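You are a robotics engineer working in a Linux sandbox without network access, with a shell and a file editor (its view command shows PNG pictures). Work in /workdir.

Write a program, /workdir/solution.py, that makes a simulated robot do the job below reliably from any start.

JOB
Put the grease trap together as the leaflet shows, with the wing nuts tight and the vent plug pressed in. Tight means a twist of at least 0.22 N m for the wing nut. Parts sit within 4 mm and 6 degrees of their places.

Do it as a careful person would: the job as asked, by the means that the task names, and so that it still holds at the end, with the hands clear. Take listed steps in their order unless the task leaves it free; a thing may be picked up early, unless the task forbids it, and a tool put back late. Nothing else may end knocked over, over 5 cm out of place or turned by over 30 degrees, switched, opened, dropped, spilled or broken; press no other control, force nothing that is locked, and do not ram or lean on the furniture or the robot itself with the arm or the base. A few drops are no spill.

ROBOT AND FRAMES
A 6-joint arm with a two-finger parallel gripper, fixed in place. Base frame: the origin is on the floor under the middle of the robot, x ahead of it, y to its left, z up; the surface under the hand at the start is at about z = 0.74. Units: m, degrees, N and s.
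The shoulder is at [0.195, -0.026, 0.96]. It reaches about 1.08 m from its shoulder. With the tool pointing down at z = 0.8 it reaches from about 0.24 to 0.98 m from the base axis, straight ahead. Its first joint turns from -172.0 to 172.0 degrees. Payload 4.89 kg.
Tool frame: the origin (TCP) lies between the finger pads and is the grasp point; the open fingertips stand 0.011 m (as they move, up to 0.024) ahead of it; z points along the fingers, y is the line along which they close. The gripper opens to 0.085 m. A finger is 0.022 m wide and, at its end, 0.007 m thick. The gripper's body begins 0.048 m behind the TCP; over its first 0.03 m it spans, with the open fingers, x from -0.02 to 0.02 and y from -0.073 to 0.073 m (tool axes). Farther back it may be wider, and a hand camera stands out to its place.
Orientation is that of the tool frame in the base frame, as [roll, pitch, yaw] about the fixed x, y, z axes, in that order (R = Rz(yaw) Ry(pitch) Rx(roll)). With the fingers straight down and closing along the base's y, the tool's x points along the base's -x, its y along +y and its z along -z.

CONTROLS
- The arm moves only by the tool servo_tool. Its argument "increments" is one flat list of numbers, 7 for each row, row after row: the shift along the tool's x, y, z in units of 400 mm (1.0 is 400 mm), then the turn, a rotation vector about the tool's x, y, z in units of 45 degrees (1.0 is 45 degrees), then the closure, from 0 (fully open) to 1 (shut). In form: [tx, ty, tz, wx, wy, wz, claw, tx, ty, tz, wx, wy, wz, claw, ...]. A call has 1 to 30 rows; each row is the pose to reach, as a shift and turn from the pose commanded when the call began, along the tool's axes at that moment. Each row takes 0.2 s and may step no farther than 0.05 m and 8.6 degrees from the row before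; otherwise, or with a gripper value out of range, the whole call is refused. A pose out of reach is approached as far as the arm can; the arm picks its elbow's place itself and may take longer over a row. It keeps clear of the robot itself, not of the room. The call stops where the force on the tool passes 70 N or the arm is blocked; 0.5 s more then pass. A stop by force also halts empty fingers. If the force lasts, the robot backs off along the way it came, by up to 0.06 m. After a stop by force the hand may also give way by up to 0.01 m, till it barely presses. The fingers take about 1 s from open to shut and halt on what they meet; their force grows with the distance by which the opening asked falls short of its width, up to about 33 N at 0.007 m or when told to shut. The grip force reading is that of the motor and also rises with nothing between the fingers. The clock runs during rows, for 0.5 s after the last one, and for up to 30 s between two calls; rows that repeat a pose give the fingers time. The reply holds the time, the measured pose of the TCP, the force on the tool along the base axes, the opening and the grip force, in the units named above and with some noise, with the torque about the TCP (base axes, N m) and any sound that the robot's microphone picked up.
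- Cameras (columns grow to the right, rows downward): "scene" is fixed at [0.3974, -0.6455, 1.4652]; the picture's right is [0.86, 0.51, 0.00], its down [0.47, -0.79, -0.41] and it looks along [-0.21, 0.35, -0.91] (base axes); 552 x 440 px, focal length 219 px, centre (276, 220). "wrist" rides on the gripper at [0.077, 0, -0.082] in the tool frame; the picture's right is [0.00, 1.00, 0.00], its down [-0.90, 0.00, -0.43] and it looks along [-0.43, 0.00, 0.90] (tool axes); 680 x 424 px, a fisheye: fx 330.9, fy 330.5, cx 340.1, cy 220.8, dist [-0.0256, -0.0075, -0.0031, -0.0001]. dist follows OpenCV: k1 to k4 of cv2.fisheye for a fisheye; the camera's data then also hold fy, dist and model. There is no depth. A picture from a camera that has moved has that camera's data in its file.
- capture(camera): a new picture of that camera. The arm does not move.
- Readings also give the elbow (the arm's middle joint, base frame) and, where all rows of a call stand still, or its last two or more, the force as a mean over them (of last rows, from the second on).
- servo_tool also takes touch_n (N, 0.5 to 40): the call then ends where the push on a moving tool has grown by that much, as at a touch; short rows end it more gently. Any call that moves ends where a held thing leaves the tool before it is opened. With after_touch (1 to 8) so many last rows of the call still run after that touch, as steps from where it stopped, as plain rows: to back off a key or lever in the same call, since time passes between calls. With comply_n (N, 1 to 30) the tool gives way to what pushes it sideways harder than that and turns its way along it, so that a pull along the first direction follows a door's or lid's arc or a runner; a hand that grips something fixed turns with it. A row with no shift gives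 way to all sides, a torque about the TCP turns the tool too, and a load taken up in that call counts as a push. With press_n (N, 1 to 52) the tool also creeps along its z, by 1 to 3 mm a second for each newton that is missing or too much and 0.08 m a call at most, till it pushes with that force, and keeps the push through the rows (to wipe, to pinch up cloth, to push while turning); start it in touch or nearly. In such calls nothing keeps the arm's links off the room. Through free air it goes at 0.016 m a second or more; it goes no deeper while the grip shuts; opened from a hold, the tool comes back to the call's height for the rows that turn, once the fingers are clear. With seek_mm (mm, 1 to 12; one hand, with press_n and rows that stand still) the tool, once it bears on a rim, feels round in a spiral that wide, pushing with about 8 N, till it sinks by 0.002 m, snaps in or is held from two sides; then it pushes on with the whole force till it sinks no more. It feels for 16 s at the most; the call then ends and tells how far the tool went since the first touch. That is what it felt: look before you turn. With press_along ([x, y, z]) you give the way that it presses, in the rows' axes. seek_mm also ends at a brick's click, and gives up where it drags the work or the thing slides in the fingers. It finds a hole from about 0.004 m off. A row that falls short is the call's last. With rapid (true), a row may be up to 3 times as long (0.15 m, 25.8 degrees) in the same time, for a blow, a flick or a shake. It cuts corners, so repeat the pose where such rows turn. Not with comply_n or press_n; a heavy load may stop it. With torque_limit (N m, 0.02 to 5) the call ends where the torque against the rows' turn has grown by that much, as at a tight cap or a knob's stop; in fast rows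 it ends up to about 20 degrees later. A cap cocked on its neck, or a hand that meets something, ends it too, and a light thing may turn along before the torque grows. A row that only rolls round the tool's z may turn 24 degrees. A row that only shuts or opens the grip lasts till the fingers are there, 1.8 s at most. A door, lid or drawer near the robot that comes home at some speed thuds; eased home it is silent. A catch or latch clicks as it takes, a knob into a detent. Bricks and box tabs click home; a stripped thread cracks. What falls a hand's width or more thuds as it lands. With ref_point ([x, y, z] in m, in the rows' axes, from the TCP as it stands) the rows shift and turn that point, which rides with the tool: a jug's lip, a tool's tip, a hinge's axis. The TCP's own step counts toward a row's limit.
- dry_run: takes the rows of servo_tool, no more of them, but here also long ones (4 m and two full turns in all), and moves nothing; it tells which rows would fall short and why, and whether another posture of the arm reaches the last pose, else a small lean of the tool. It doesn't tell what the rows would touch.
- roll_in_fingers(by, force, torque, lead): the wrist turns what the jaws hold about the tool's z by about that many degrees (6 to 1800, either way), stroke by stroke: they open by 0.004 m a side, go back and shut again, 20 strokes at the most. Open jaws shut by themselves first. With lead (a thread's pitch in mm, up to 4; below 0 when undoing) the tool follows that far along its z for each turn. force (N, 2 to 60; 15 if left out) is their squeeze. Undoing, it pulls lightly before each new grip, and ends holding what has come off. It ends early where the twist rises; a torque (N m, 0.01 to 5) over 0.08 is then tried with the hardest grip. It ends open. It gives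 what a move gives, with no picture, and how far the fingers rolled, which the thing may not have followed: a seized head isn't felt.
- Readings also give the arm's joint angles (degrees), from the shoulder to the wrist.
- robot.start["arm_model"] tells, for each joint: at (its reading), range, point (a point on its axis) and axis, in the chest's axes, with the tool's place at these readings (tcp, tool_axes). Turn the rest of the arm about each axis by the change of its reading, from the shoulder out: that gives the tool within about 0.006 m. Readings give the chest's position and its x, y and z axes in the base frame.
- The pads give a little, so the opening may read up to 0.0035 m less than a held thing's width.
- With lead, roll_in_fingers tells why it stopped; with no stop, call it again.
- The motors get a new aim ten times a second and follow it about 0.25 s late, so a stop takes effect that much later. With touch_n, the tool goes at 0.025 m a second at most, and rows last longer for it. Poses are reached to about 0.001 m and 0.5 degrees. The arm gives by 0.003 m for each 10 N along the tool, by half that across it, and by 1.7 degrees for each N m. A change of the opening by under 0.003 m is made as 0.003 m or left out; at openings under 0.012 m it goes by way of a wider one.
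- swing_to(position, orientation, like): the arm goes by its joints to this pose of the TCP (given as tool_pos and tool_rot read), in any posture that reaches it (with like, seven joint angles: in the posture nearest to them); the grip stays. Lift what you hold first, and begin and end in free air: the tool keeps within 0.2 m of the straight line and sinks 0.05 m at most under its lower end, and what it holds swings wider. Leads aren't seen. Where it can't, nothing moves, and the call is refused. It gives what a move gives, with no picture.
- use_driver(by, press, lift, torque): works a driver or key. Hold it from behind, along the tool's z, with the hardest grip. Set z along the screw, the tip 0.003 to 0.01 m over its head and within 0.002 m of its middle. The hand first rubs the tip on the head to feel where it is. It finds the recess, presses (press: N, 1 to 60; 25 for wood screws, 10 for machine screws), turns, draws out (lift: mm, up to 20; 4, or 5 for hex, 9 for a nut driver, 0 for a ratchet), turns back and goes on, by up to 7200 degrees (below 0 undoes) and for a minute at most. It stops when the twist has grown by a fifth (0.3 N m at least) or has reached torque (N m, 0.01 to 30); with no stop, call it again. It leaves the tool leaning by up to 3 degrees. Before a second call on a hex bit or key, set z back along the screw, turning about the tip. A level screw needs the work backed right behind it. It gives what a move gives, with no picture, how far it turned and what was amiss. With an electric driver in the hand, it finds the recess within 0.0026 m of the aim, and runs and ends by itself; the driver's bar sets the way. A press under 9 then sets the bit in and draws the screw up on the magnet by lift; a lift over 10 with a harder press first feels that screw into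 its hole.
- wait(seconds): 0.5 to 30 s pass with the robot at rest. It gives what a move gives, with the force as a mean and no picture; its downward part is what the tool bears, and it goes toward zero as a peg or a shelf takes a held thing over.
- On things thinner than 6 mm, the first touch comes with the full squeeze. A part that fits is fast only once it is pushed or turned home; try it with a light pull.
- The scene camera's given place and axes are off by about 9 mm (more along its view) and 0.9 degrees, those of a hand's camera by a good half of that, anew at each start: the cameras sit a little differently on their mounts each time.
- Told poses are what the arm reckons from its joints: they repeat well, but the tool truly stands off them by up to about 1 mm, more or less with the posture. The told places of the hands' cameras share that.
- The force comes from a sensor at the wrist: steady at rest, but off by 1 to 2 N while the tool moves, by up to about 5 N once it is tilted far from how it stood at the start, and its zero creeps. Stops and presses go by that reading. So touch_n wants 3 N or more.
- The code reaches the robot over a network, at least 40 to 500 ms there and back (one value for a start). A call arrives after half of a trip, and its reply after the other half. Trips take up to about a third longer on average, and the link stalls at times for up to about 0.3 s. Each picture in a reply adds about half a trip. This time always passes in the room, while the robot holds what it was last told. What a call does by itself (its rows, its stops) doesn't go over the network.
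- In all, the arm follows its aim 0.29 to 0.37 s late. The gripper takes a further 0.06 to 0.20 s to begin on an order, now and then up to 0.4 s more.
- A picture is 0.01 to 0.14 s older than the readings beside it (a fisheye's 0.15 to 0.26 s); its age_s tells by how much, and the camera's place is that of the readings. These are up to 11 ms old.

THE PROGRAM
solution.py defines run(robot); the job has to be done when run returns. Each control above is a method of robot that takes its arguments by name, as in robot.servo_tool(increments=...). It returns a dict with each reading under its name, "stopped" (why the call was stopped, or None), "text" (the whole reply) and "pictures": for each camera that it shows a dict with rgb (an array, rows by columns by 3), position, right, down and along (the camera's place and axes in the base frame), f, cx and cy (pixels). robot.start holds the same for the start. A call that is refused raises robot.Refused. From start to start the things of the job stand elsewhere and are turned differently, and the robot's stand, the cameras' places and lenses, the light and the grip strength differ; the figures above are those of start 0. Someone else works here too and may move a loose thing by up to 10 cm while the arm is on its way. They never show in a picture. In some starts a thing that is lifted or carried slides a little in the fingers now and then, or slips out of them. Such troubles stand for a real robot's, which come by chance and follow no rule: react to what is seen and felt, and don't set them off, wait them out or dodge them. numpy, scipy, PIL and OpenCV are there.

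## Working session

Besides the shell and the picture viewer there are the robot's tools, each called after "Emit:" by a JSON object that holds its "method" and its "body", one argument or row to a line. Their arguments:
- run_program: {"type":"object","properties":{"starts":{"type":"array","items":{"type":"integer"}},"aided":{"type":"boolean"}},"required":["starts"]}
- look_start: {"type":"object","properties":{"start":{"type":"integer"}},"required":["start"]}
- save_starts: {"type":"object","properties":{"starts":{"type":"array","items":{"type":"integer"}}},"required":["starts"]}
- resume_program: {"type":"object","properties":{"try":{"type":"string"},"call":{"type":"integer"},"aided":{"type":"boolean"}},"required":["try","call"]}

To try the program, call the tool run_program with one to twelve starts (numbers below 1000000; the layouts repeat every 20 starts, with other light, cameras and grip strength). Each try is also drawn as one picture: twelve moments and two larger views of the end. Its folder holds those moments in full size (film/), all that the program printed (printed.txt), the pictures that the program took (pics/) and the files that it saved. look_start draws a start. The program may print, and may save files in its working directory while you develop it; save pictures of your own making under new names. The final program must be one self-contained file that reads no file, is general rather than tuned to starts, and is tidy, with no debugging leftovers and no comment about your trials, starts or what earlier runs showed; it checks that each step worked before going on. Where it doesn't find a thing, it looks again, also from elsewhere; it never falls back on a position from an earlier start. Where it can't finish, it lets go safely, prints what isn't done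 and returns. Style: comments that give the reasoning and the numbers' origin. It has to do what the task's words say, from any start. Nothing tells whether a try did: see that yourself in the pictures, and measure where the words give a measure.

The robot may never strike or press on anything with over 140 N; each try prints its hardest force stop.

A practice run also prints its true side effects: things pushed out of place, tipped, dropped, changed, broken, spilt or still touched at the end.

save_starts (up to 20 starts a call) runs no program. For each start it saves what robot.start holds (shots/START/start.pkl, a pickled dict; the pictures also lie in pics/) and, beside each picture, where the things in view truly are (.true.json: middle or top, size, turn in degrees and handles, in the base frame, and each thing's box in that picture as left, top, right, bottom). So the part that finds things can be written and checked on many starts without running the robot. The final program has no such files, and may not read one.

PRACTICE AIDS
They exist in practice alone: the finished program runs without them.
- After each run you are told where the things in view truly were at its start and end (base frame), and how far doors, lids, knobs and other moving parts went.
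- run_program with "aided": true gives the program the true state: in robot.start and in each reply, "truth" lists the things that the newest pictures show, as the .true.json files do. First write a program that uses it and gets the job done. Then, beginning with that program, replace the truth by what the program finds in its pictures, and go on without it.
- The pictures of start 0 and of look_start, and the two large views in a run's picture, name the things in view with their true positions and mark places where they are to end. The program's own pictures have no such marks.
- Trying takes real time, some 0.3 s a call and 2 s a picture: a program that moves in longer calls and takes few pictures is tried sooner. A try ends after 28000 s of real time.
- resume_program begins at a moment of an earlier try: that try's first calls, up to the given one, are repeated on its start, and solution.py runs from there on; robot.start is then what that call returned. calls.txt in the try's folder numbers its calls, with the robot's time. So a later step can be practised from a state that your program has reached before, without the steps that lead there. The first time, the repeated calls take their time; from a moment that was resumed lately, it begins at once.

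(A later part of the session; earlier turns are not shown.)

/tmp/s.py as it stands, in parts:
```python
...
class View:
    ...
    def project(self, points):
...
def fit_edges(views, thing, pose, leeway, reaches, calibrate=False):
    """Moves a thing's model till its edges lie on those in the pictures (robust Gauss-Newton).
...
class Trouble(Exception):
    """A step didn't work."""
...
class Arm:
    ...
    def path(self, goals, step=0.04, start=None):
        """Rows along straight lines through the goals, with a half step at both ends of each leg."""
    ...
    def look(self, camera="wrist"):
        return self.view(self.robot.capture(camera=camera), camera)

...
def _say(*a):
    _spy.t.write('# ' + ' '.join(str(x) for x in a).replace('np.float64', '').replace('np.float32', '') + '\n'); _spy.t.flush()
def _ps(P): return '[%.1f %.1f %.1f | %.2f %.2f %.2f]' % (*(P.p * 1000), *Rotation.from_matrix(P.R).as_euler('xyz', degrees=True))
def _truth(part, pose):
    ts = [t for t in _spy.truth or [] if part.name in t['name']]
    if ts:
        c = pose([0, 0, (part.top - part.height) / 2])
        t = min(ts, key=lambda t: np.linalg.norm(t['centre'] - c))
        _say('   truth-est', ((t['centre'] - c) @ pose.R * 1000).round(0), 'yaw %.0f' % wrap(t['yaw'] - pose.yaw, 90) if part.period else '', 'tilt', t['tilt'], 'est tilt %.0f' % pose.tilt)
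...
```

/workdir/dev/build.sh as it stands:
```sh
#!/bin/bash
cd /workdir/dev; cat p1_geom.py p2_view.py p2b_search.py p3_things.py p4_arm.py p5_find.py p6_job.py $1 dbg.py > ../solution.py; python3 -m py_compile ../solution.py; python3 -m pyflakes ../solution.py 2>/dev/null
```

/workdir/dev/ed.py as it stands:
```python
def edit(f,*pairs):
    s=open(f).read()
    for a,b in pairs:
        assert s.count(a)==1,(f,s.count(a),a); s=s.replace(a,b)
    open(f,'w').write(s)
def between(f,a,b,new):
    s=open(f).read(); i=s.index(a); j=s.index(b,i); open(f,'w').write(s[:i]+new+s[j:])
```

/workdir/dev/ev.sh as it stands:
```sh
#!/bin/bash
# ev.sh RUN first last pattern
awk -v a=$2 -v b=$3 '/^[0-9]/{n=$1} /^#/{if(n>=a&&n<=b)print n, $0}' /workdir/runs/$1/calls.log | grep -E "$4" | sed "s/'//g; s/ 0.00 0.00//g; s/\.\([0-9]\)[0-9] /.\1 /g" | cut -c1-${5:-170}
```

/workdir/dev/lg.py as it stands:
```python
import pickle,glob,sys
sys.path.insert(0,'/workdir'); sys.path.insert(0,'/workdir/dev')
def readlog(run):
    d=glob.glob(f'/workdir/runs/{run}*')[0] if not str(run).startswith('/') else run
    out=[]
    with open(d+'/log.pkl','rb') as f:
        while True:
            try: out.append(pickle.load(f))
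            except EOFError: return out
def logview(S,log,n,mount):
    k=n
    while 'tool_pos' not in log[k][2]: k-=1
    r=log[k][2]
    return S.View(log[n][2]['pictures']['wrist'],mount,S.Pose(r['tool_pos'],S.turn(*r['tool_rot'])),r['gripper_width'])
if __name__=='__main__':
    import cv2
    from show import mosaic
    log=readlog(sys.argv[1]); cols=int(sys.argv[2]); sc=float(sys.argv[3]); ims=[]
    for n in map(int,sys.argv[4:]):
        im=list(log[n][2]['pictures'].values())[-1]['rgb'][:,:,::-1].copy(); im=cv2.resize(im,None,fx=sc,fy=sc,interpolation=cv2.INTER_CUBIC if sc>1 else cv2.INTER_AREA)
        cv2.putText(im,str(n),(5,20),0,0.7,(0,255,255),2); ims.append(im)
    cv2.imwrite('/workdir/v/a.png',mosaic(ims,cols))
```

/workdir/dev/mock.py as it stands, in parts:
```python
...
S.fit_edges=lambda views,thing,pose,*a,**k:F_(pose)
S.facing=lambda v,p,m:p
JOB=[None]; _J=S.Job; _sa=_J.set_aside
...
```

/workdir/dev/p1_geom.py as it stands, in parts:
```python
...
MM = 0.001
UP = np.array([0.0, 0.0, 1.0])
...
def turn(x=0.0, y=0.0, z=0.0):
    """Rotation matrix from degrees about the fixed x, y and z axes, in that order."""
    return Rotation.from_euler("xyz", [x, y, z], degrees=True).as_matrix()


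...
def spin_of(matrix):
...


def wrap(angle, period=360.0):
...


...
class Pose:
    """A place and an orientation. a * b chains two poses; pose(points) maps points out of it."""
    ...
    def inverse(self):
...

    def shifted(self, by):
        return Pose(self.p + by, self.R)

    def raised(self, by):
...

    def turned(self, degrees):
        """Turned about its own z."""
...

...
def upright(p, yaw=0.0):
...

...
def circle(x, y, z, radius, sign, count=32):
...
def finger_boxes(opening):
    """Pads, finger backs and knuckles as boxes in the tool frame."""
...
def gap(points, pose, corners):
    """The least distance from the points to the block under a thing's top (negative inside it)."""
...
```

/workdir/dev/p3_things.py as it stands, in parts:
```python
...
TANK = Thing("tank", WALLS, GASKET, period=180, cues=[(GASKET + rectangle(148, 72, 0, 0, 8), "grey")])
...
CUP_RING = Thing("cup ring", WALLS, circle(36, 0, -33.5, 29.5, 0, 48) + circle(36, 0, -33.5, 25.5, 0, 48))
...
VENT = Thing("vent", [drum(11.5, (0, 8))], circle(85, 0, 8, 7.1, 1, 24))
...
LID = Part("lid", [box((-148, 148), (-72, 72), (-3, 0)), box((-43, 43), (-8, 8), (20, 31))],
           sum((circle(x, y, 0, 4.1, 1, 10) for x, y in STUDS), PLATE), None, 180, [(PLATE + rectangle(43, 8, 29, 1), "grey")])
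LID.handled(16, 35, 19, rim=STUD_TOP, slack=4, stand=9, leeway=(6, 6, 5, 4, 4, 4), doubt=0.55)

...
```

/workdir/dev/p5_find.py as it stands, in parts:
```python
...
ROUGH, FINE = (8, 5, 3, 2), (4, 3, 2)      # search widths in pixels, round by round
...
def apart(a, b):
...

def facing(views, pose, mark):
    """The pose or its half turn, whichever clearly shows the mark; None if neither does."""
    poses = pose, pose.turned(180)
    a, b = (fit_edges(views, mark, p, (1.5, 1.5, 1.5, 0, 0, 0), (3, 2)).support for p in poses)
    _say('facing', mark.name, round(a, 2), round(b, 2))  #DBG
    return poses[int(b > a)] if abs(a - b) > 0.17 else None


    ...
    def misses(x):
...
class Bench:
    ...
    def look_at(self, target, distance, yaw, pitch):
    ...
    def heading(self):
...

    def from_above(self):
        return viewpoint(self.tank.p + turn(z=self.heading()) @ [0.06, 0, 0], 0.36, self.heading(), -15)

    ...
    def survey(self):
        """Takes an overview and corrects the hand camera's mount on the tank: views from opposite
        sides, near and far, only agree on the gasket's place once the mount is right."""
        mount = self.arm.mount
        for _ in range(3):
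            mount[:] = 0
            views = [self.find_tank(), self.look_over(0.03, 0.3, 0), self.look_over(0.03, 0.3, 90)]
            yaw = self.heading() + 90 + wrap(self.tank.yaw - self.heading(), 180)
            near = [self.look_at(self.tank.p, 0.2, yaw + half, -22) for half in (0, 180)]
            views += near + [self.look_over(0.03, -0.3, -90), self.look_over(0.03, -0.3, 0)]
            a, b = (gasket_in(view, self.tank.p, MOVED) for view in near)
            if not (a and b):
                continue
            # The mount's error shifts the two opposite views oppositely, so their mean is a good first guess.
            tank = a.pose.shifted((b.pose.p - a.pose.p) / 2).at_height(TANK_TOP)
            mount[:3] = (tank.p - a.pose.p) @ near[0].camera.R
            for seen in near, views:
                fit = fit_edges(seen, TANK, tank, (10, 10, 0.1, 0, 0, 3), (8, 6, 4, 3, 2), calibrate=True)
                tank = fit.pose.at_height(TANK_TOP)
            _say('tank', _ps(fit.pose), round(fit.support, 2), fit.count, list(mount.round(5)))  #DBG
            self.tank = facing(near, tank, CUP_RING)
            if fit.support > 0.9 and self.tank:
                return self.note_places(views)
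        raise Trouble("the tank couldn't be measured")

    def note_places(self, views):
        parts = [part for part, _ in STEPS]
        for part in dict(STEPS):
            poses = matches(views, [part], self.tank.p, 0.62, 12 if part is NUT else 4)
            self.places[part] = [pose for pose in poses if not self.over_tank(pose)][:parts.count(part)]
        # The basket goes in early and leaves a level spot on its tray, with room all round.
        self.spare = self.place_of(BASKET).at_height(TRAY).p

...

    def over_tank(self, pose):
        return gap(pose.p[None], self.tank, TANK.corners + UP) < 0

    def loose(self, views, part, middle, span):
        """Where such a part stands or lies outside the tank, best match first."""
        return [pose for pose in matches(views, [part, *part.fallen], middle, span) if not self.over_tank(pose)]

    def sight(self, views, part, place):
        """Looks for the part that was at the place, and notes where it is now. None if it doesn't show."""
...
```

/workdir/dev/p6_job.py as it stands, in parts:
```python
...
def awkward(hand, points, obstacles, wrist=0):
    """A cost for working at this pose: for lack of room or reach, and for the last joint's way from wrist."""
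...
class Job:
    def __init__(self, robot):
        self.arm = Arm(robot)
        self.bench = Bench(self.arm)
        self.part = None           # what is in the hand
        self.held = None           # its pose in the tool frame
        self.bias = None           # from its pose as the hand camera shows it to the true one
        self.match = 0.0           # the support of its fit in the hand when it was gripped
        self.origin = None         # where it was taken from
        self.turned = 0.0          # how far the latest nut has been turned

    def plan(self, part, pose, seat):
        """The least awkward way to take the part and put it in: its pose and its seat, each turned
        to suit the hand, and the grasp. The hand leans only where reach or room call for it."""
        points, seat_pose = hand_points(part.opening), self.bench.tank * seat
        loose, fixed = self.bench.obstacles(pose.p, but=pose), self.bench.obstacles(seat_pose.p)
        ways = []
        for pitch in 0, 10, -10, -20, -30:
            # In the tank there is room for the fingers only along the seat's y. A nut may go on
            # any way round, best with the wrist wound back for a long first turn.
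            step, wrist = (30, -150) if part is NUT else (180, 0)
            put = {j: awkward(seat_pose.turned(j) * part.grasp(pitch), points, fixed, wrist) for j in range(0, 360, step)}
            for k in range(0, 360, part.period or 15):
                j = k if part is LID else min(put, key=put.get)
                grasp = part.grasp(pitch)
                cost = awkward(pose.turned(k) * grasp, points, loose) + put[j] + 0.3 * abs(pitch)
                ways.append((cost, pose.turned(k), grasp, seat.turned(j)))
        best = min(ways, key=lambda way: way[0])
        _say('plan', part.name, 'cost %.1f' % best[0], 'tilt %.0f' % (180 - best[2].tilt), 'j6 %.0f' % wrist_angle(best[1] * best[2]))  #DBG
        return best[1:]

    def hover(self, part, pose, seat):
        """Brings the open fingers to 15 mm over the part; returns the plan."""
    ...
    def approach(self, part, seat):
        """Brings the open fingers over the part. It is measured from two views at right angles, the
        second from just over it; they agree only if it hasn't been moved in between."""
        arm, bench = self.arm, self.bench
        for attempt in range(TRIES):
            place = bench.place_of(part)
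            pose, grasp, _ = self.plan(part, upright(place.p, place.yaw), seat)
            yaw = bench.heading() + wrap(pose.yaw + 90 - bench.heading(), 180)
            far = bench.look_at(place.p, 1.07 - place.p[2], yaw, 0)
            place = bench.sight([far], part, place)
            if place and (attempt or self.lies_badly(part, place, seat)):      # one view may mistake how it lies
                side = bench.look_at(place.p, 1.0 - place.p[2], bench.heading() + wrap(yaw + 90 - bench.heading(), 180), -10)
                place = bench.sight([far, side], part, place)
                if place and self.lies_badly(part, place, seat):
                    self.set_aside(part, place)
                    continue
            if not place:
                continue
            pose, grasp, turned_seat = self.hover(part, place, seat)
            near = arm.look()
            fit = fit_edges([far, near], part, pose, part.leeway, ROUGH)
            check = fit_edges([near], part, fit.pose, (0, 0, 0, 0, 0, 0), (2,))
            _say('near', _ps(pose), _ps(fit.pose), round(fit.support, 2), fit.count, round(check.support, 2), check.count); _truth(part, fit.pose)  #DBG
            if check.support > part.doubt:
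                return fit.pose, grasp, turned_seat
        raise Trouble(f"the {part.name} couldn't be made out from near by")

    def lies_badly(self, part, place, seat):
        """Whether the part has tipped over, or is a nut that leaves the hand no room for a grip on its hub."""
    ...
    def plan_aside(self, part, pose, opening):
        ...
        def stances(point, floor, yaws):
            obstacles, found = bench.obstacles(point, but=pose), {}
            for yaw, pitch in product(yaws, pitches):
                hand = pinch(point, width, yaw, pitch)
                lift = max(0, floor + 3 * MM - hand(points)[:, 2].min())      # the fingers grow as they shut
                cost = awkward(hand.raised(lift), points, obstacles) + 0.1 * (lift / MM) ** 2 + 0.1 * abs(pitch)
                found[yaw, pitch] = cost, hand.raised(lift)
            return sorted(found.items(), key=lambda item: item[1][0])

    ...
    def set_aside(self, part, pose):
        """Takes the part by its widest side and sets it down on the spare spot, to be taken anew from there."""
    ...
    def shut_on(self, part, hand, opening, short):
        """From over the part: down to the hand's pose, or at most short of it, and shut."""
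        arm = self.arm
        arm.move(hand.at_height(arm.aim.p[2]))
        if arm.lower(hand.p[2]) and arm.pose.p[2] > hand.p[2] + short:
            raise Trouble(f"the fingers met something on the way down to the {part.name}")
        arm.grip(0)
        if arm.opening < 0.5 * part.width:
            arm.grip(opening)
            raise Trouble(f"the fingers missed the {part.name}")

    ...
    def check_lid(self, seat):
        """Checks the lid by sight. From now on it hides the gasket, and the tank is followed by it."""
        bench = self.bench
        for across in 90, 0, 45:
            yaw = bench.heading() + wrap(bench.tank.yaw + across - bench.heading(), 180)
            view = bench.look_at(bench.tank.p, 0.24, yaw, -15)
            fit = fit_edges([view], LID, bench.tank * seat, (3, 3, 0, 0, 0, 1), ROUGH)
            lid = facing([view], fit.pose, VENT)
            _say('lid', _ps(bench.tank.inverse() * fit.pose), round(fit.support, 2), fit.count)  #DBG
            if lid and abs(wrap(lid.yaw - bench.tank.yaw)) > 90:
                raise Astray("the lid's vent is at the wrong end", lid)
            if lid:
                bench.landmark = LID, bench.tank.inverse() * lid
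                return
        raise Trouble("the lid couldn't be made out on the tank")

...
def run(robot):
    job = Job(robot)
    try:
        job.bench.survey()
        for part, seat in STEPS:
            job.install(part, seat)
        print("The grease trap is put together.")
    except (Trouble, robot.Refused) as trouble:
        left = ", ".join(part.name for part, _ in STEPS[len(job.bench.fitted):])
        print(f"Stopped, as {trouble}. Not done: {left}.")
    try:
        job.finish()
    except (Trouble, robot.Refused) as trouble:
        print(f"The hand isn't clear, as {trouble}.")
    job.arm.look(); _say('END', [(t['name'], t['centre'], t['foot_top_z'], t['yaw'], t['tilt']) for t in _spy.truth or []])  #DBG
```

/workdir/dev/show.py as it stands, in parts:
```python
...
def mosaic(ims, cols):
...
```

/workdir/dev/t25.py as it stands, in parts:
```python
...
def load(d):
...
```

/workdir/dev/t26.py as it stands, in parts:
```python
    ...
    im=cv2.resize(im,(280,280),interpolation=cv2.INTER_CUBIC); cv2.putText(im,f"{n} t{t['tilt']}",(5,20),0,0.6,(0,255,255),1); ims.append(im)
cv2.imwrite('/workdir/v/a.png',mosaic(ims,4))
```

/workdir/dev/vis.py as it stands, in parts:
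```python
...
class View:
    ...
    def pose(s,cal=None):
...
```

```bash
cd /workdir/dev; cat > t27.py <<'EOF'
import glob,re,sys,collections,numpy as np
D=collections.defaultdict(list); M=collections.defaultdict(list); O=collections.defaultdict(list)
for d in sorted(sum((glob.glob(f'/workdir/runs/{p}*') for p in sys.argv[1:]),[])):
    L=open(d+'/calls.log').read().replace('np.float64','').split('\n'); part=None; n=0
    for i,l in enumerate(L):
        if l[:1].isdigit(): n=int(l.split()[0])
        if l.startswith('# plan'): part=re.match(r'# plan (.*) cost',l).group(1)
        if l.startswith('# near'):
            a=l.split(']')[-1].split(); t=L[i+1]
            if 'truth-est' in t and not re.search(r'tilt \d est',t): continue
            D[part].append((float(a[2]),d[-11:],n))
        if l.startswith('# lid '): O['lid'].append((float(l.split(']')[-1].split()[0]),d[-11:],n))
        if l.startswith('# tank ['): O['tank'].append((float(l.split(']')[1].split()[0]),d[-11:],n))
        if l.startswith('# tank above'):
            m=re.search(r"\]', \(?([\d.]+)",l)
            if m: O['above'].append((float(m.group(1)),d[-11:],n))
        if l.startswith('# facing'):
            a=l.split(); O['facing '+a[2]].append((round(abs(float(a[-1])-float(a[-2])),2),d[-11:],n))
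for k,v in {**D,**O}.items():
    v.sort(); print(k,len(v),'median',v[len(v)//2][0],v[:5])
EOF
python3 t27.py 011 012 013 014 015
```

```text
yellow baffle 38 median 0.99 [(0.73, '012_start27', 18), (0.83, '/011_start9', 18), (0.83, '013_start15', 18), (0.84, '/011_start0', 18), (0.85, '/011_start8', 28)]
green baffle 36 median 0.99 [(0.84, '/011_start0', 37), (0.84, '012_start35', 38), (0.84, '015_start14', 39), (0.88, '012_start27', 38), (0.89, '012_start37', 38)]
blue baffle 35 median 0.99 [(0.65, '012_start27', 58), (0.72, '013_start15', 58), (0.73, '/011_start9', 57), (0.86, '015_start14', 62), (0.93, '/011_start0', 57)]
strainer basket 44 median 0.96 [(0.03, '013_start22', 18), (0.06, '/011_start5', 75), (0.06, '011_start12', 75), (0.07, '/011_start0', 78), (0.84, '011_start12', 79)]
skimming cup 43 median 0.93 [(0.0, '/011_start6', 96), (0.0, '/011_start8', 107), (0.81, '015_start16', 99), (0.85, '012_start37', 97), (0.86, '014_start16', 104)]
outlet pipe 43 median 0.88 [(0.67, '015_start18', 126), (0.7, '/014_start4', 183), (0.7, '014_start16', 165), (0.7, '015_start18', 132), (0.72, '015_start18', 165)]
inlet pipe 38 median 0.91 [(0.66, '/014_start4', 202), (0.69, '/011_start4', 144), (0.7, '013_start10', 320), (0.73, '/011_start0', 136), (0.78, '/014_start4', 206)]
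lid 27 median 0.77 [(0.64, '/011_start8', 181), (0.67, '/013_start1', 181), (0.69, '012_start34', 175), (0.7, '015_start22', 250), (0.71, '/014_start4', 285)]
wing nut 108 median 0.74 [(0.58, '011_start11', 170), (0.62, '011_start10', 214), (0.64, '012_start32', 32), (0.65, '/011_start0', 206), (0.65, '013_start15', 228)]
vent plug 25 median 0.93 [(0.77, '011_start12', 353), (0.83, '013_start20', 375), (0.86, '012_start34', 376), (0.86, '013_start15', 373), (0.9, '012_start32', 18)]
above 40 median 1.0 [(0.99, '012_start34', 2), (1.0, '/011_start0', 2), (1.0, '/011_start2', 2), (1.0, '/011_start4', 2), (1.0, '/011_start5', 2)]
tank 40 median 0.98 [(0.96, '014_start16', 14), (0.97, '012_start35', 14), (0.97, '012_start37', 14), (0.97, '013_start15', 14), (0.97, '015_start16', 14)]
facing cup 40 median 0.45 [(0.24, '012_start33', 14), (0.29, '/011_start4', 14), (0.32, '013_start22', 14), (0.32, '014_start22', 14), (0.33, '/014_start4', 14)]
facing vent 61 median 1.0 [(0.0, '012_start35', 153), (0.67, '015_start22', 250), (0.71, '011_start11', 166), (0.79, '011_start10', 165), (0.81, '015_start22', 229)]
```

```bash
cd /workdir/dev; sed -i "s/O\['lid'\]/O['lid on']/" t27.py; python3 t27.py 011 012 013 014 015 | grep lid; cat > t28.py <<'EOF'
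import glob,re,sys,collections,numpy as np
# supports of far-view matches: the one that was confirmed from near by, and the best other
T=collections.defaultdict(list); F=collections.defaultdict(list)
for d in sorted(sum((glob.glob(f'/workdir/runs/{p}*') for p in sys.argv[1:]),[])):
    L=open(d+'/calls.log').read().replace('np.float64','').split('\n'); n=0; last=None; first={}
    for i,l in enumerate(L):
        if l[:1].isdigit(): n=int(l.split()[0])
        if l.startswith('# matches'):
            name=re.match(r'# matches (.*?) \[',l).group(1)
            ms=[([float(x) for x in a.replace('|','').split()],float(s)) for a,s in re.findall(r"'\[([^\]]*)\]', \(?([\d.]+)",l)]
            last=name,ms,n; first.setdefault(name,last)
        if l.startswith('# near') and last:
            p=np.array([float(x) for x in re.findall(r'\[([^\]]*)\]',l)[1].replace('|','').split()])
            if float(l.split()[-2])<0.4: continue
            for tag,(name,ms,k) in (('',last),(' survey',first.pop(last[0],None) or ('',[],0))):
                if not name: continue
                g=[s for q,s in ms if np.hypot(q[0]-p[0],q[1]-p[1])<10 and abs(q[3])<20]
                b=[s for q,s in ms if np.hypot(q[0]-p[0],q[1]-p[1])>=20]
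                if g: T[name+tag].append((max(g),d[-11:].strip('/').replace('_start',':'),k))
                if b and 'nut' not in name: F[name+tag].append((max(b),d[-11:].strip('/').replace('_start',':'),k))
for k in sorted(T): print(k,len(T[k]),'true',sorted(T[k])[:3],'false',sorted(F[k])[::-1][:3])
EOF
python3 t28.py 011 012 013 014 015 | sed "s/'//g"
```

```text
lid 32 median 0.85 [(0.51, '013_start22', 588), (0.54, '015_start22', 225), (0.55, '/011_start2', 151), (0.55, '015_start22', 232), (0.57, '013_start22', 592)]
lid on 27 median 0.77 [(0.64, '/011_start8', 181), (0.67, '/013_start1', 181), (0.69, '012_start34', 175), (0.7, '015_start22', 250), (0.71, '/014_start4', 285)]
blue baffle 35 true [(0.87, 011:0, 55), (0.88, 012:34, 58), (0.88, 014:10, 56)] false [(0.45, 014:22, 56), (0.45, 013:20, 56), (0.44, 015:14, 60)]
blue baffle survey 35 true [(0.78, 012:27, 14), (0.8, 011:4, 14), (0.81, 014:4, 14)] false [(0.59, 015:18, 14), (0.58, 014:18, 14), (0.58, 012:33, 14)]
green baffle 36 true [(0.68, 014:16, 42), (0.7, 013:1, 44), (0.7, 013:15, 36)] false [(0.44, 012:33, 54)]
green baffle survey 36 true [(0.68, 013:1, 14), (0.71, 014:4, 14), (0.72, 011:4, 14)] false [(0.61, 014:10, 14), (0.56, 011:6, 14), (0.53, 011:11, 14)]
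inlet pipe 38 true [(0.97, 013:20, 134), (0.98, 012:27, 133), (0.98, 014:4, 204)] false [(0.58, 015:14, 193), (0.48, 015:32, 172), (0.47, 013:32, 364)]
inlet pipe survey 33 true [(0.97, 011:10, 14), (0.97, 014:10, 14), (0.98, 013:10, 14)] false [(0.98, 012:39, 14), (0.84, 015:18, 198), (0.77, 015:22, 185)]
lid 32 true [(0.6, 013:22, 590), (0.63, 013:22, 586), (0.64, 015:22, 223)] false [(0.56, 012:35, 153), (0.47, 015:14, 247), (0.47, 013:15, 155)]
lid survey 32 true [(0.6, 013:22, 590), (0.65, 015:22, 227), (0.72, 013:22, 14)] false [(0.47, 013:1, 14), (0.47, 011:12, 14), (0.46, 013:32, 14)]
outlet pipe 43 true [(0.91, 015:18, 163), (0.93, 015:18, 130), (0.97, 014:18, 156)] false [(0.57, 015:16, 116), (0.52, 013:20, 115), (0.44, 012:27, 114)]
outlet pipe survey 37 true [(0.96, 011:9, 14), (0.97, 011:6, 14), (0.97, 012:34, 14)] false [(1.0, 012:39, 14), (0.94, 014:4, 164), (0.91, 015:32, 133)]
skimming cup 41 true [(0.92, 011:6, 98), (0.93, 012:22, 72), (0.94, 012:20, 129)] false []
skimming cup survey 34 true [(0.82, 014:16, 14), (0.82, 015:16, 14), (0.87, 012:20, 14)] false [(0.94, 011:6, 14), (0.9, 011:8, 14), (0.84, 014:32, 112)]
strainer basket 40 true [(0.87, 013:10, 16), (0.88, 011:10, 75), (0.88, 014:10, 76)] false [(0.67, 014:16, 83), (0.58, 014:4, 78), (0.56, 012:39, 85)]
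strainer basket survey 36 true [(0.93, 012:22, 14), (0.93, 012:34, 14), (0.93, 015:16, 14)] false [(1.0, 011:0, 14), (0.98, 011:12, 14), (0.96, 011:5, 14)]
vent plug 66 true [(0.6, 014:4, 489), (0.6, 014:4, 512), (0.6, 014:4, 556)] false []
vent plug survey 64 true [(0.44, 013:22, 706), (0.45, 013:22, 722), (0.45, 013:22, 748)] false [(0.99, 015:22, 292), (0.98, 015:18, 295), (0.51, 012:37, 14)]
wing nut 108 true [(0.46, 012:35, 333), (0.54, 012:22, 142), (0.54, 012:32, 30)] false []
wing nut survey 99 true [(0.44, 012:35, 317), (0.54, 012:22, 142), (0.6, 011:10, 212)] false []
yellow baffle 38 true [(0.88, 011:8, 26), (0.88, 012:32, 184), (0.88, 013:1, 24)] false [(0.43, 011:8, 26), (0.41, 015:32, 16), (0.41, 014:32, 16)]
yellow baffle survey 37 true [(0.68, 011:4, 14), (0.72, 014:10, 14), (0.76, 011:10, 14)] false [(0.64, 013:15, 14), (0.63, 012:32, 14), (0.62, 011:2, 14)]
```

```bash
cd /workdir/dev; cat > t29.py <<'EOF'
import sys,cv2,numpy as np
from t25 import *
from show import mosaic
# t29.py  RUN:n:name:half ...  crop round the named part nearest the picture's middle, with the fit
ims=[]; cache={}
for a in sys.argv[1:]:
    d,n,name,half=a.split(':'); n=int(n); half=int(half)
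    if d not in cache: cache={d:load(d)}
    txt,L,view=cache[d]; v=view(n); part=[p for p in dict(S.STEPS) if name in p.name][0]
    ts=[t for t in L[n][2]['truth'] if name in t['name']]
    t=min(ts,key=lambda t:np.linalg.norm(v.project(np.array(t['centre']))-v.centre)); c=v.project(np.array(t['centre'])).astype(int)
    P=S.upright([*t['centre'][:2],t['foot_top_z'][1]-part.top],t['yaw']); f=S.fit_edges([v],part,P,part.leeway,S.FINE)
    k=520/(2*half)
    im=cv2.copyMakeBorder(v.picture['rgb'][:,:,::-1],half,half,half,half,0)[c[1]:c[1]+2*half,c[0]:c[0]+2*half]
    im=cv2.resize(im,(520,520),interpolation=cv2.INTER_CUBIC)
    for tr in f.traces:
        ok=(np.abs(tr.misses(f.pose))<1.2)&(tr.weight>0.2)
        for q,o in zip(v.project(f.pose(tr.edges.points)),ok): cv2.circle(im,tuple(((q-c+half+0.5)*k).astype(int)),1,(0,255,0) if o else (0,0,255),-1)
    cv2.putText(im,f"{n} {f.support:.2f}",(5,20),0,0.6,(0,255,255),1); ims.append(im)
cv2.imwrite('/workdir/v/a.png',mosaic(ims,2))
EOF
python3 t29.py 015_start22:223:lid:230 015_start22:225:lid:330 012_start35:317:wing:30 012_start22:142:wing:30
```

```text
(no output)
```

View /workdir/v/a.png

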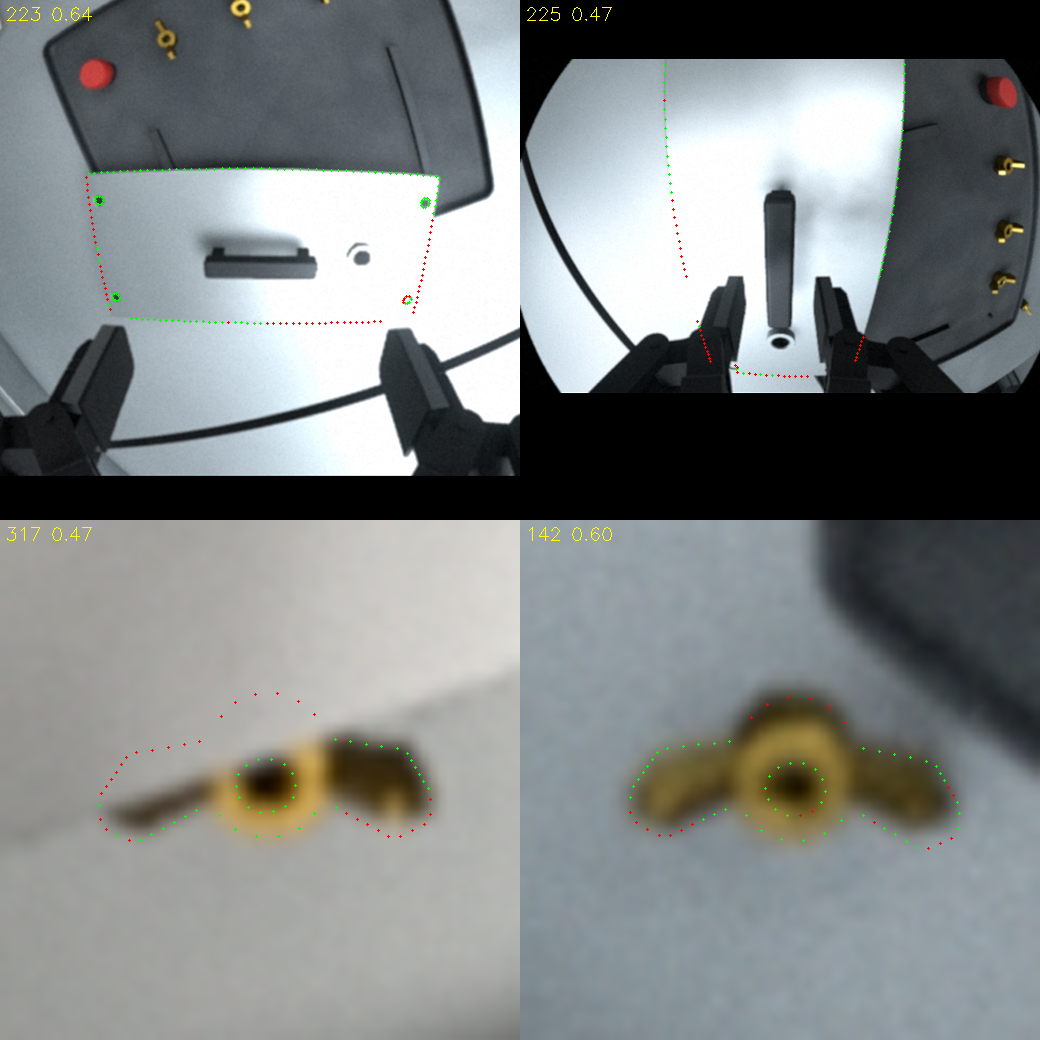

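```bash
cd /workdir/dev; ./ev.sh 014_start4 468 600 "near \[" 200 | awk '{print $(NF-1)}' | tr '\n' ' '; cat > t30.py <<'EOF'
import glob,sys
from t25 import *
for d in sorted(sum((glob.glob(f'/workdir/runs/{p}*') for p in sys.argv[1:]),[])):
    d=d.split('/')[-1]; txt,L,view=load(d); n=0; part=''
    for l in txt:
        if l[:1].isdigit(): n=int(l.split()[0])
        if l.startswith('# plan'): part=l
        if l.startswith('# near') and 'lid' in part:
            p=[float(x) for x in re.findall(r'\[([^\]]*)\]',l)[1].replace('|','').split()]
            P=S.Pose(np.array(p[:3])/1e3,S.turn(*p[3:])); v=view(n); v.screens=S.finger_boxes(0.035)
            fs=[S.fit_edges([v],S.VENT,P.shifted(P.R@[s,0,0]),(1,1,1,0,0,0),(3,2)) for s in (0,0.004,0.008,0.02)]
            print(d[-6:],l.split()[-2],[(round(float(f.support),2)) for f in fs],fs[0].count,(P.inverse()*fs[0].pose).p.round(4)*1e3)
EOF
python3 t30.py 011 012 013 014 015
```

```text
0.4 0.3 0.4 0.4 0.3 0.4 0.3 0.4 0.4 0.3 0.4 0.4 0.4 0.4 start0 0.95 [0.96, 0.12, 0.08, 0.04] 24 [-0.1  0.  -0.1]
tart10 0.92 [1.0, 0.12, 0.12, 0.0] 24 [-0.5  0.2 -0.7]
tart11 0.86 [1.0, 0.08, 0.21, 0.0] 24 [-0.5  0.3 -0.6]
tart12 0.74 [0.0, 0.04, 0.0, 0.0] 24 [ 0. -0.  0.]Traceback (most recent call last):
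  File "/workdir/dev/t30.py", line 4, in <module>
    d=d.split('/')[-1]; txt,L,view=load(d); n=0; part=''
                                   ~~~~^^^
  File "/workdir/dev/t25.py", line 6, in load
    mount=np.array([float(x) for x in re.findall(r'\((-?[\d.e-]+)\)',t[-1])]); L=readlog(d)
                                                                     ~^^^^
IndexError: list index out of range
```

```bash
cd /workdir/dev; sed -i 's|    d=d.split(./.)\[-1\]; txt|    if "# tank [" not in open(d+"/calls.log").read(): continue\n    d=d.split("/")[-1]; txt|' t30.py; sed -i 's|d=glob.glob(f./workdir/runs/{run}\*.)\[0\]|d=sorted(glob.glob(f"/workdir/runs/{run}*"))[0]|' lg.py; python3 t30.py 011 012 013 014 015; ./ev.sh 011_start12 150 175 "." 200
```

```text
start0 0.95 [0.96, 0.12, 0.08, 0.04] 24 [-0.1  0.  -0.1]
tart10 0.92 [1.0, 0.12, 0.12, 0.0] 24 [-0.5  0.2 -0.7]
tart11 0.86 [1.0, 0.08, 0.21, 0.0] 24 [-0.5  0.3 -0.6]
tart12 0.74 [0.0, 0.04, 0.0, 0.0] 24 [ 0. -0.  0.]
start2 0.55 [0.96, 0.08, 0.21, 0.04] 24 [-0.2 -0.3 -0. ]
start4 0.9 [0.96, 0.17, 0.12, 0.08] 24 [-0.3  0.  -0.5]
start5 1.0 [0.0, 0.0, 0.0, 0.0] 24 [0. 0. 0.]
start8 0.79 [1.0, 0.21, 0.17, 0.0] 24 [-0.   0.3 -0. ]
start9 0.91 [0.0, 0.0, 0.0, 0.0] 24 [0. 0. 0.]
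tart20 0.81 [0.96, 0.12, 0.21, 0.0] 24 [-0.   0.2 -0.1]
tart22 0.62 [1.0, 0.12, 0.08, 0.04] 24 [-0.2 -0.2 -0.2]
tart23 0.9 [0.0, 0.0, 0.0, 0.0] 24 [0. 0. 0.]
tart27 0.8 [1.0, 0.12, 0.17, 0.0] 24 [-0.2 -0.  -0.3]
tart32 0.65 [0.0, 0.0, 0.0, 0.0] 24 [0. 0. 0.]
tart33 0.94 [1.0, 0.12, 0.08, 0.0] 24 [-0.3  0.5 -0.5]
tart34 0.99 [0.96, 0.12, 0.12, 0.0] 24 [-0.2  0.3 -0.4]
tart35 0.86 [0.92, 0.38, 0.04, 0.0] 24 [-0.2 -0.3 -0.1]
tart37 0.89 [1.0, 0.17, 0.08, 0.0] 24 [ 0.1 -0.4 -0. ]
tart39 0.85 [0.0, 0.0, 0.0, 0.0] 24 [0. 0. 0.]
start1 0.7 [0.0, 0.0, 0.0, 0.0] 24 [0. 0. 0.]
tart10 0.97 [0.96, 0.08, 0.12, 0.0] 24 [-0.6 -0.1 -0.8]
tart15 0.85 [0.88, 0.17, 0.08, 0.04] 24 [ 0.1 -0.3  0.2]
tart20 0.76 [1.0, 0.17, 0.12, 0.0] 24 [-0.2 -0.  -0.2]
tart22 0.51 [1.0, 0.08, 0.17, 0.0] 24 [-0.3 -0.8 -0.3]
tart22 0.57 [1.0, 0.04, 0.12, 0.0] 24 [-0.3 -0.5 -0.3]
tart32 0.75 [0.0, 0.0, 0.0, 0.0] 24 [ 0. -0.  0.]
tart10 0.94 [1.0, 0.12, 0.12, 0.0] 24 [-0.6  0.2 -0.7]
start4 0.87 [1.0, 0.17, 0.12, 0.08] 24 [-0.4  0.  -0.5]
tart14 1.0 [1.0, 0.08, 0.29, 0.0] 24 [-0.1  0.2 -0.2]
tart18 0.62 [1.0, 0.12, 0.21, 0.0] 24 [ 0.   0.4 -0. ]
tart22 0.54 [0.96, 0.83, 0.08, 0.04] 24 [-0.1 -0.8 -0.1]
tart22 0.55 [1.0, 0.08, 0.08, 0.0] 24 [-0.2 -0.5 -0.2]
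151 # matches lid [([782.0 365.7 756.3 | -0.1 -0.2 163.44], (0.75), 179)]
151 # facing vent 1.0 0.0
151 # plan lid cost 1.2 tilt 0 j6 34
153 # near [782.0 365.7 756.3 | 0.1 0.2 -16.56] [781.6 365.8 756.2 | 0.1 -0.1 -16.65] 0.7 252 0.7 70
153 #    truth-est [0. 1. 1.] yaw -0 tilt 0 est tilt 0
157 # gripped [-0.0 0.6 -0.7 | -0.0 0.3 -0.00] 0.98
157 #    truth-est [0. 1. 1.] yaw -0 tilt 0 est tilt 0
160 # slide [-0.0 -0.2 -0.3 | -0.0 0.2 0.00] 0.9 48
160 #    truth-est [1. 1. 2.] yaw -0 tilt 0 est tilt 0
160 # follow [-0.4 0.2 0.0 | 0.01] 0.9 92 ([-0.4 0.2 0.0 | -179.99], (0.98), 92)
164 # down [-0.4 0.1 -1.1 | -0.0 -0.0 0.03]
167 # feel lid 0.5
169 # facing vent 0.9 0.0
169 # lid [0.3 0.6 3.5 | 0.13] 0.7 172
169 # plan wing nut cost 4.4 tilt 0 j6 -84
171 # matches wing nut [([680.8 187.0 752.4 | 89.15], (0.7), 70), ([741.4 185.4 751.8 | 88.76], (0.83), 70), ([800.3 175.6 753.5 | 130.93], (0.43), 72), ([800.6 193.1 753.5 | 42.56], (0.48), 71)]
171 # plan wing nut cost 5.0 tilt 0 j6 -84
173 # near [741.4 185.4 751.8 | 88.76] [739.8 185.9 755.2 | 88.63] 0.7 146 0.6 76
173 #    truth-est [ 1. -0. -1.] yaw 0 tilt 0 est tilt 0
```

```bash
cd /workdir/dev; cat > /tmp/e.py <<'EOF'
import sys; sys.path.insert(0,'/workdir/dev')
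from ed import *
edit('p3_things.py',("leeway=(6, 6, 5, 4, 4, 4), doubt=0.55)","leeway=(6, 6, 5, 4, 4, 4), doubt=0.4)"))
edit('p5_find.py',('''def facing(views, pose, mark):
    """The pose or its half turn, whichever clearly shows the mark; None if neither does."""''','''def facing(views, pose, mark, lead=0.45):
    """The pose or its half turn, whichever shows the mark with that much more support; None if neither does."""'''),
("if abs(a - b) > 0.17 else None","if abs(a - b) > lead else None"),
("facing(near, tank, CUP_RING)","facing(near, tank, CUP_RING, 0.17)"),
('''    def over_tank(self, pose):
        return gap(pose.p[None], self.tank, TANK.corners + UP) < 0
''','''    def over_tank(self, point, margin=0.0):
        return gap(point[None], self.tank, TANK.corners + UP) < margin

    def look_for(self, place, distance, yaw):
        """A slanting view of a loose part. Its sight line passes the level of the tank's rim 50 mm
        to the side; if the rim is there, the camera looks straight down instead."""
        hidden = self.over_tank(place.p - turn(z=yaw) @ [0.05, 0, 0], 0.02)
        return self.look_at(place.p, distance, yaw, -25 * hidden)
'''),
("middle, span) if not self.over_tank(pose)]","middle, span) if not self.over_tank(pose.p)]"),
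("[pose for pose in poses if not self.over_tank(pose)]","[pose for pose in poses if not self.over_tank(pose.p)]"))
between('p6_job.py',"            yaw = bench.heading() + wrap(pose.yaw + 90 - bench.heading(), 180)\n            far","        raise Trouble(f\"the {part.name} couldn't be made out from near by\")",'''            far = bench.look_for(place, 1.07 - place.p[2], bench.outward(pose.yaw + 90))
            seen = bench.sight([far], part, place)
            if attempt or not seen or self.lies_badly(part, seen, seat):      # one view may mistake how it lies
                side = bench.look_for(seen or place, 1.02 - place.p[2], bench.outward(pose.yaw))
                seen = bench.sight([far, side], part, seen or place)
                if seen and self.lies_badly(part, seen, seat):
                    self.set_aside(part, seen)
                    continue
            if not seen:
                continue
            pose, grasp, turned_seat = self.hover(part, seen, seat)
            near = arm.look()
            pose = fit_edges([far, near], part, pose, part.leeway, ROUGH).pose
            _c = fit_edges([near], part, pose, (0,) * 6, (2,)); _say('near', _ps(seen), _ps(pose), 0, 0, round(_c.support, 2), _c.count); _truth(part, pose)  #DBG
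            # The lid's long edges would fit anywhere along them, so it is known by its vent.
            if facing([near], pose, VENT) if part is LID else fit_edges([near], part, pose, (0,) * 6, (2,)).support > 0.8 * part.doubt:
                return pose, grasp, turned_seat
''')
edit('p5_find.py',('''    def from_above(self):''','''    def outward(self, yaw):
        """The yaw or its opposite, whichever keeps the hand camera on the robot's side."""
        return self.heading() + wrap(yaw - self.heading(), 180)

    def from_above(self):'''),
("yaw = self.heading() + 90 + wrap(self.tank.yaw - self.heading(), 180)","yaw = self.outward(self.tank.yaw) + 90"))
edit('p6_job.py',("""            yaw = bench.heading() + wrap(bench.tank.yaw + across - bench.heading(), 180)
            view = bench.look_at(bench.tank.p, 0.24, yaw, -15)""","""            view = bench.look_at(bench.tank.p, 0.24, bench.outward(bench.tank.yaw + across), -15)"""),
("""        self.turned = 0.0          # how far the latest nut has been turned
""","""        self.turned = 0.0          # how far the latest nut has been turned
        self.barred = []           # poses that the hand didn't get down to

    def cost(self, hand, points, obstacles):
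        \"\"\"How awkward a grip at this pose is. The trays' pegs and clips are only known by touch.\"\"\"
        return awkward(hand, points, obstacles) + 30 * sum(
            apart(hand, other) < 20 * MM and np.linalg.norm(spin_of(hand.R @ other.R.T)) < np.radians(25) for other in self.barred)
"""),
("cost = awkward(pose.turned(k) * grasp, points, loose)","cost = self.cost(pose.turned(k) * grasp, points, loose)"),
("cost = awkward(hand.raised(lift), points, obstacles)","cost = self.cost(hand.raised(lift), points, obstacles)"),
("""+ short:
            raise""","""+ short:
            self.barred.append(hand)
            raise"""))
EOF
python3 /tmp/e.py; ./build.sh; sed -i "s/S.facing=lambda v,p,m:p/S.facing=lambda v,p,m,*a:p/" mock.py; python3 mock.py 0 2; grep -h "facing cup" ../runs/01[1-5]*/calls.log | awk '{a=$5;b=$6; if(a<b){t=a;a=b;b=t}; print a,b}' | sort | tr '\n' ';'
```

```text
The grease trap is put together.
0 t 1028 calls 324 pics 64 cpu 42 [(('strainer basket', 'put'), 0), (('skimming cup', 'put'), 1), (('inlet pipe', 'put'), -1), (('wing nut', 'put'), 3), (('wing nut',), -1), (('wing nut', 'screw_down'), 3)] []
    ['blue baffle cost 7.6 tilt 10 j6 55', 'inlet pipe cost 33.2 tilt 20 j6 134', 'wing nut cost 53.5 tilt 0 j6 63'] ['aside cost 3.0    tilt after 10']
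The grease trap is put together.
1 t 1031 calls 325 pics 64 cpu 41 [(('strainer basket', 'put'), 0), (('skimming cup', 'put'), 1), (('inlet pipe', 'put'), 3), (('wing nut', 'put'), 3), (('wing nut',), -1), (('wing nut', 'screw_down'), 3)] []
    ['inlet pipe cost 13.4 tilt 10 j6 5', 'wing nut cost 79.1 tilt 30 j6 140'] ['aside cost 7.0    tilt after 10']
0.43 0.19;0.47 0.13;0.49 0.2;0.54 0.15;0.54 0.18;0.54 0.22;0.55 0.16;0.55 0.21;0.56 0.13;0.56 0.2;0.56 0.23;0.57 0.25;0.58 0.15;0.59 0.18;0.59 0.22;0.6 0.16;0.6 0.2;0.61 0.2;0.61 0.23;0.62 0.16;0.62 0.16;0.63 0.19;0.64 0.18;0.64 0.19;0.64 0.19;0.64 0.19;0.65 0.14;0.65 0.16;0.65 0.17;0.65 0.19;0.67 0.1;0.67 0.19;0.67 0.2;0.68 0.1;0.68 0.14;0.68 0.18;0.69 0.09;0.7 0.11;0.73 0.18;0.79 0.15;
```

```bash
cd /workdir/dev; sed -i 's/CUP_RING, 0.17)/CUP_RING, 0.12)/' p5_find.py; ./build.sh
```

```text
(no output)
```

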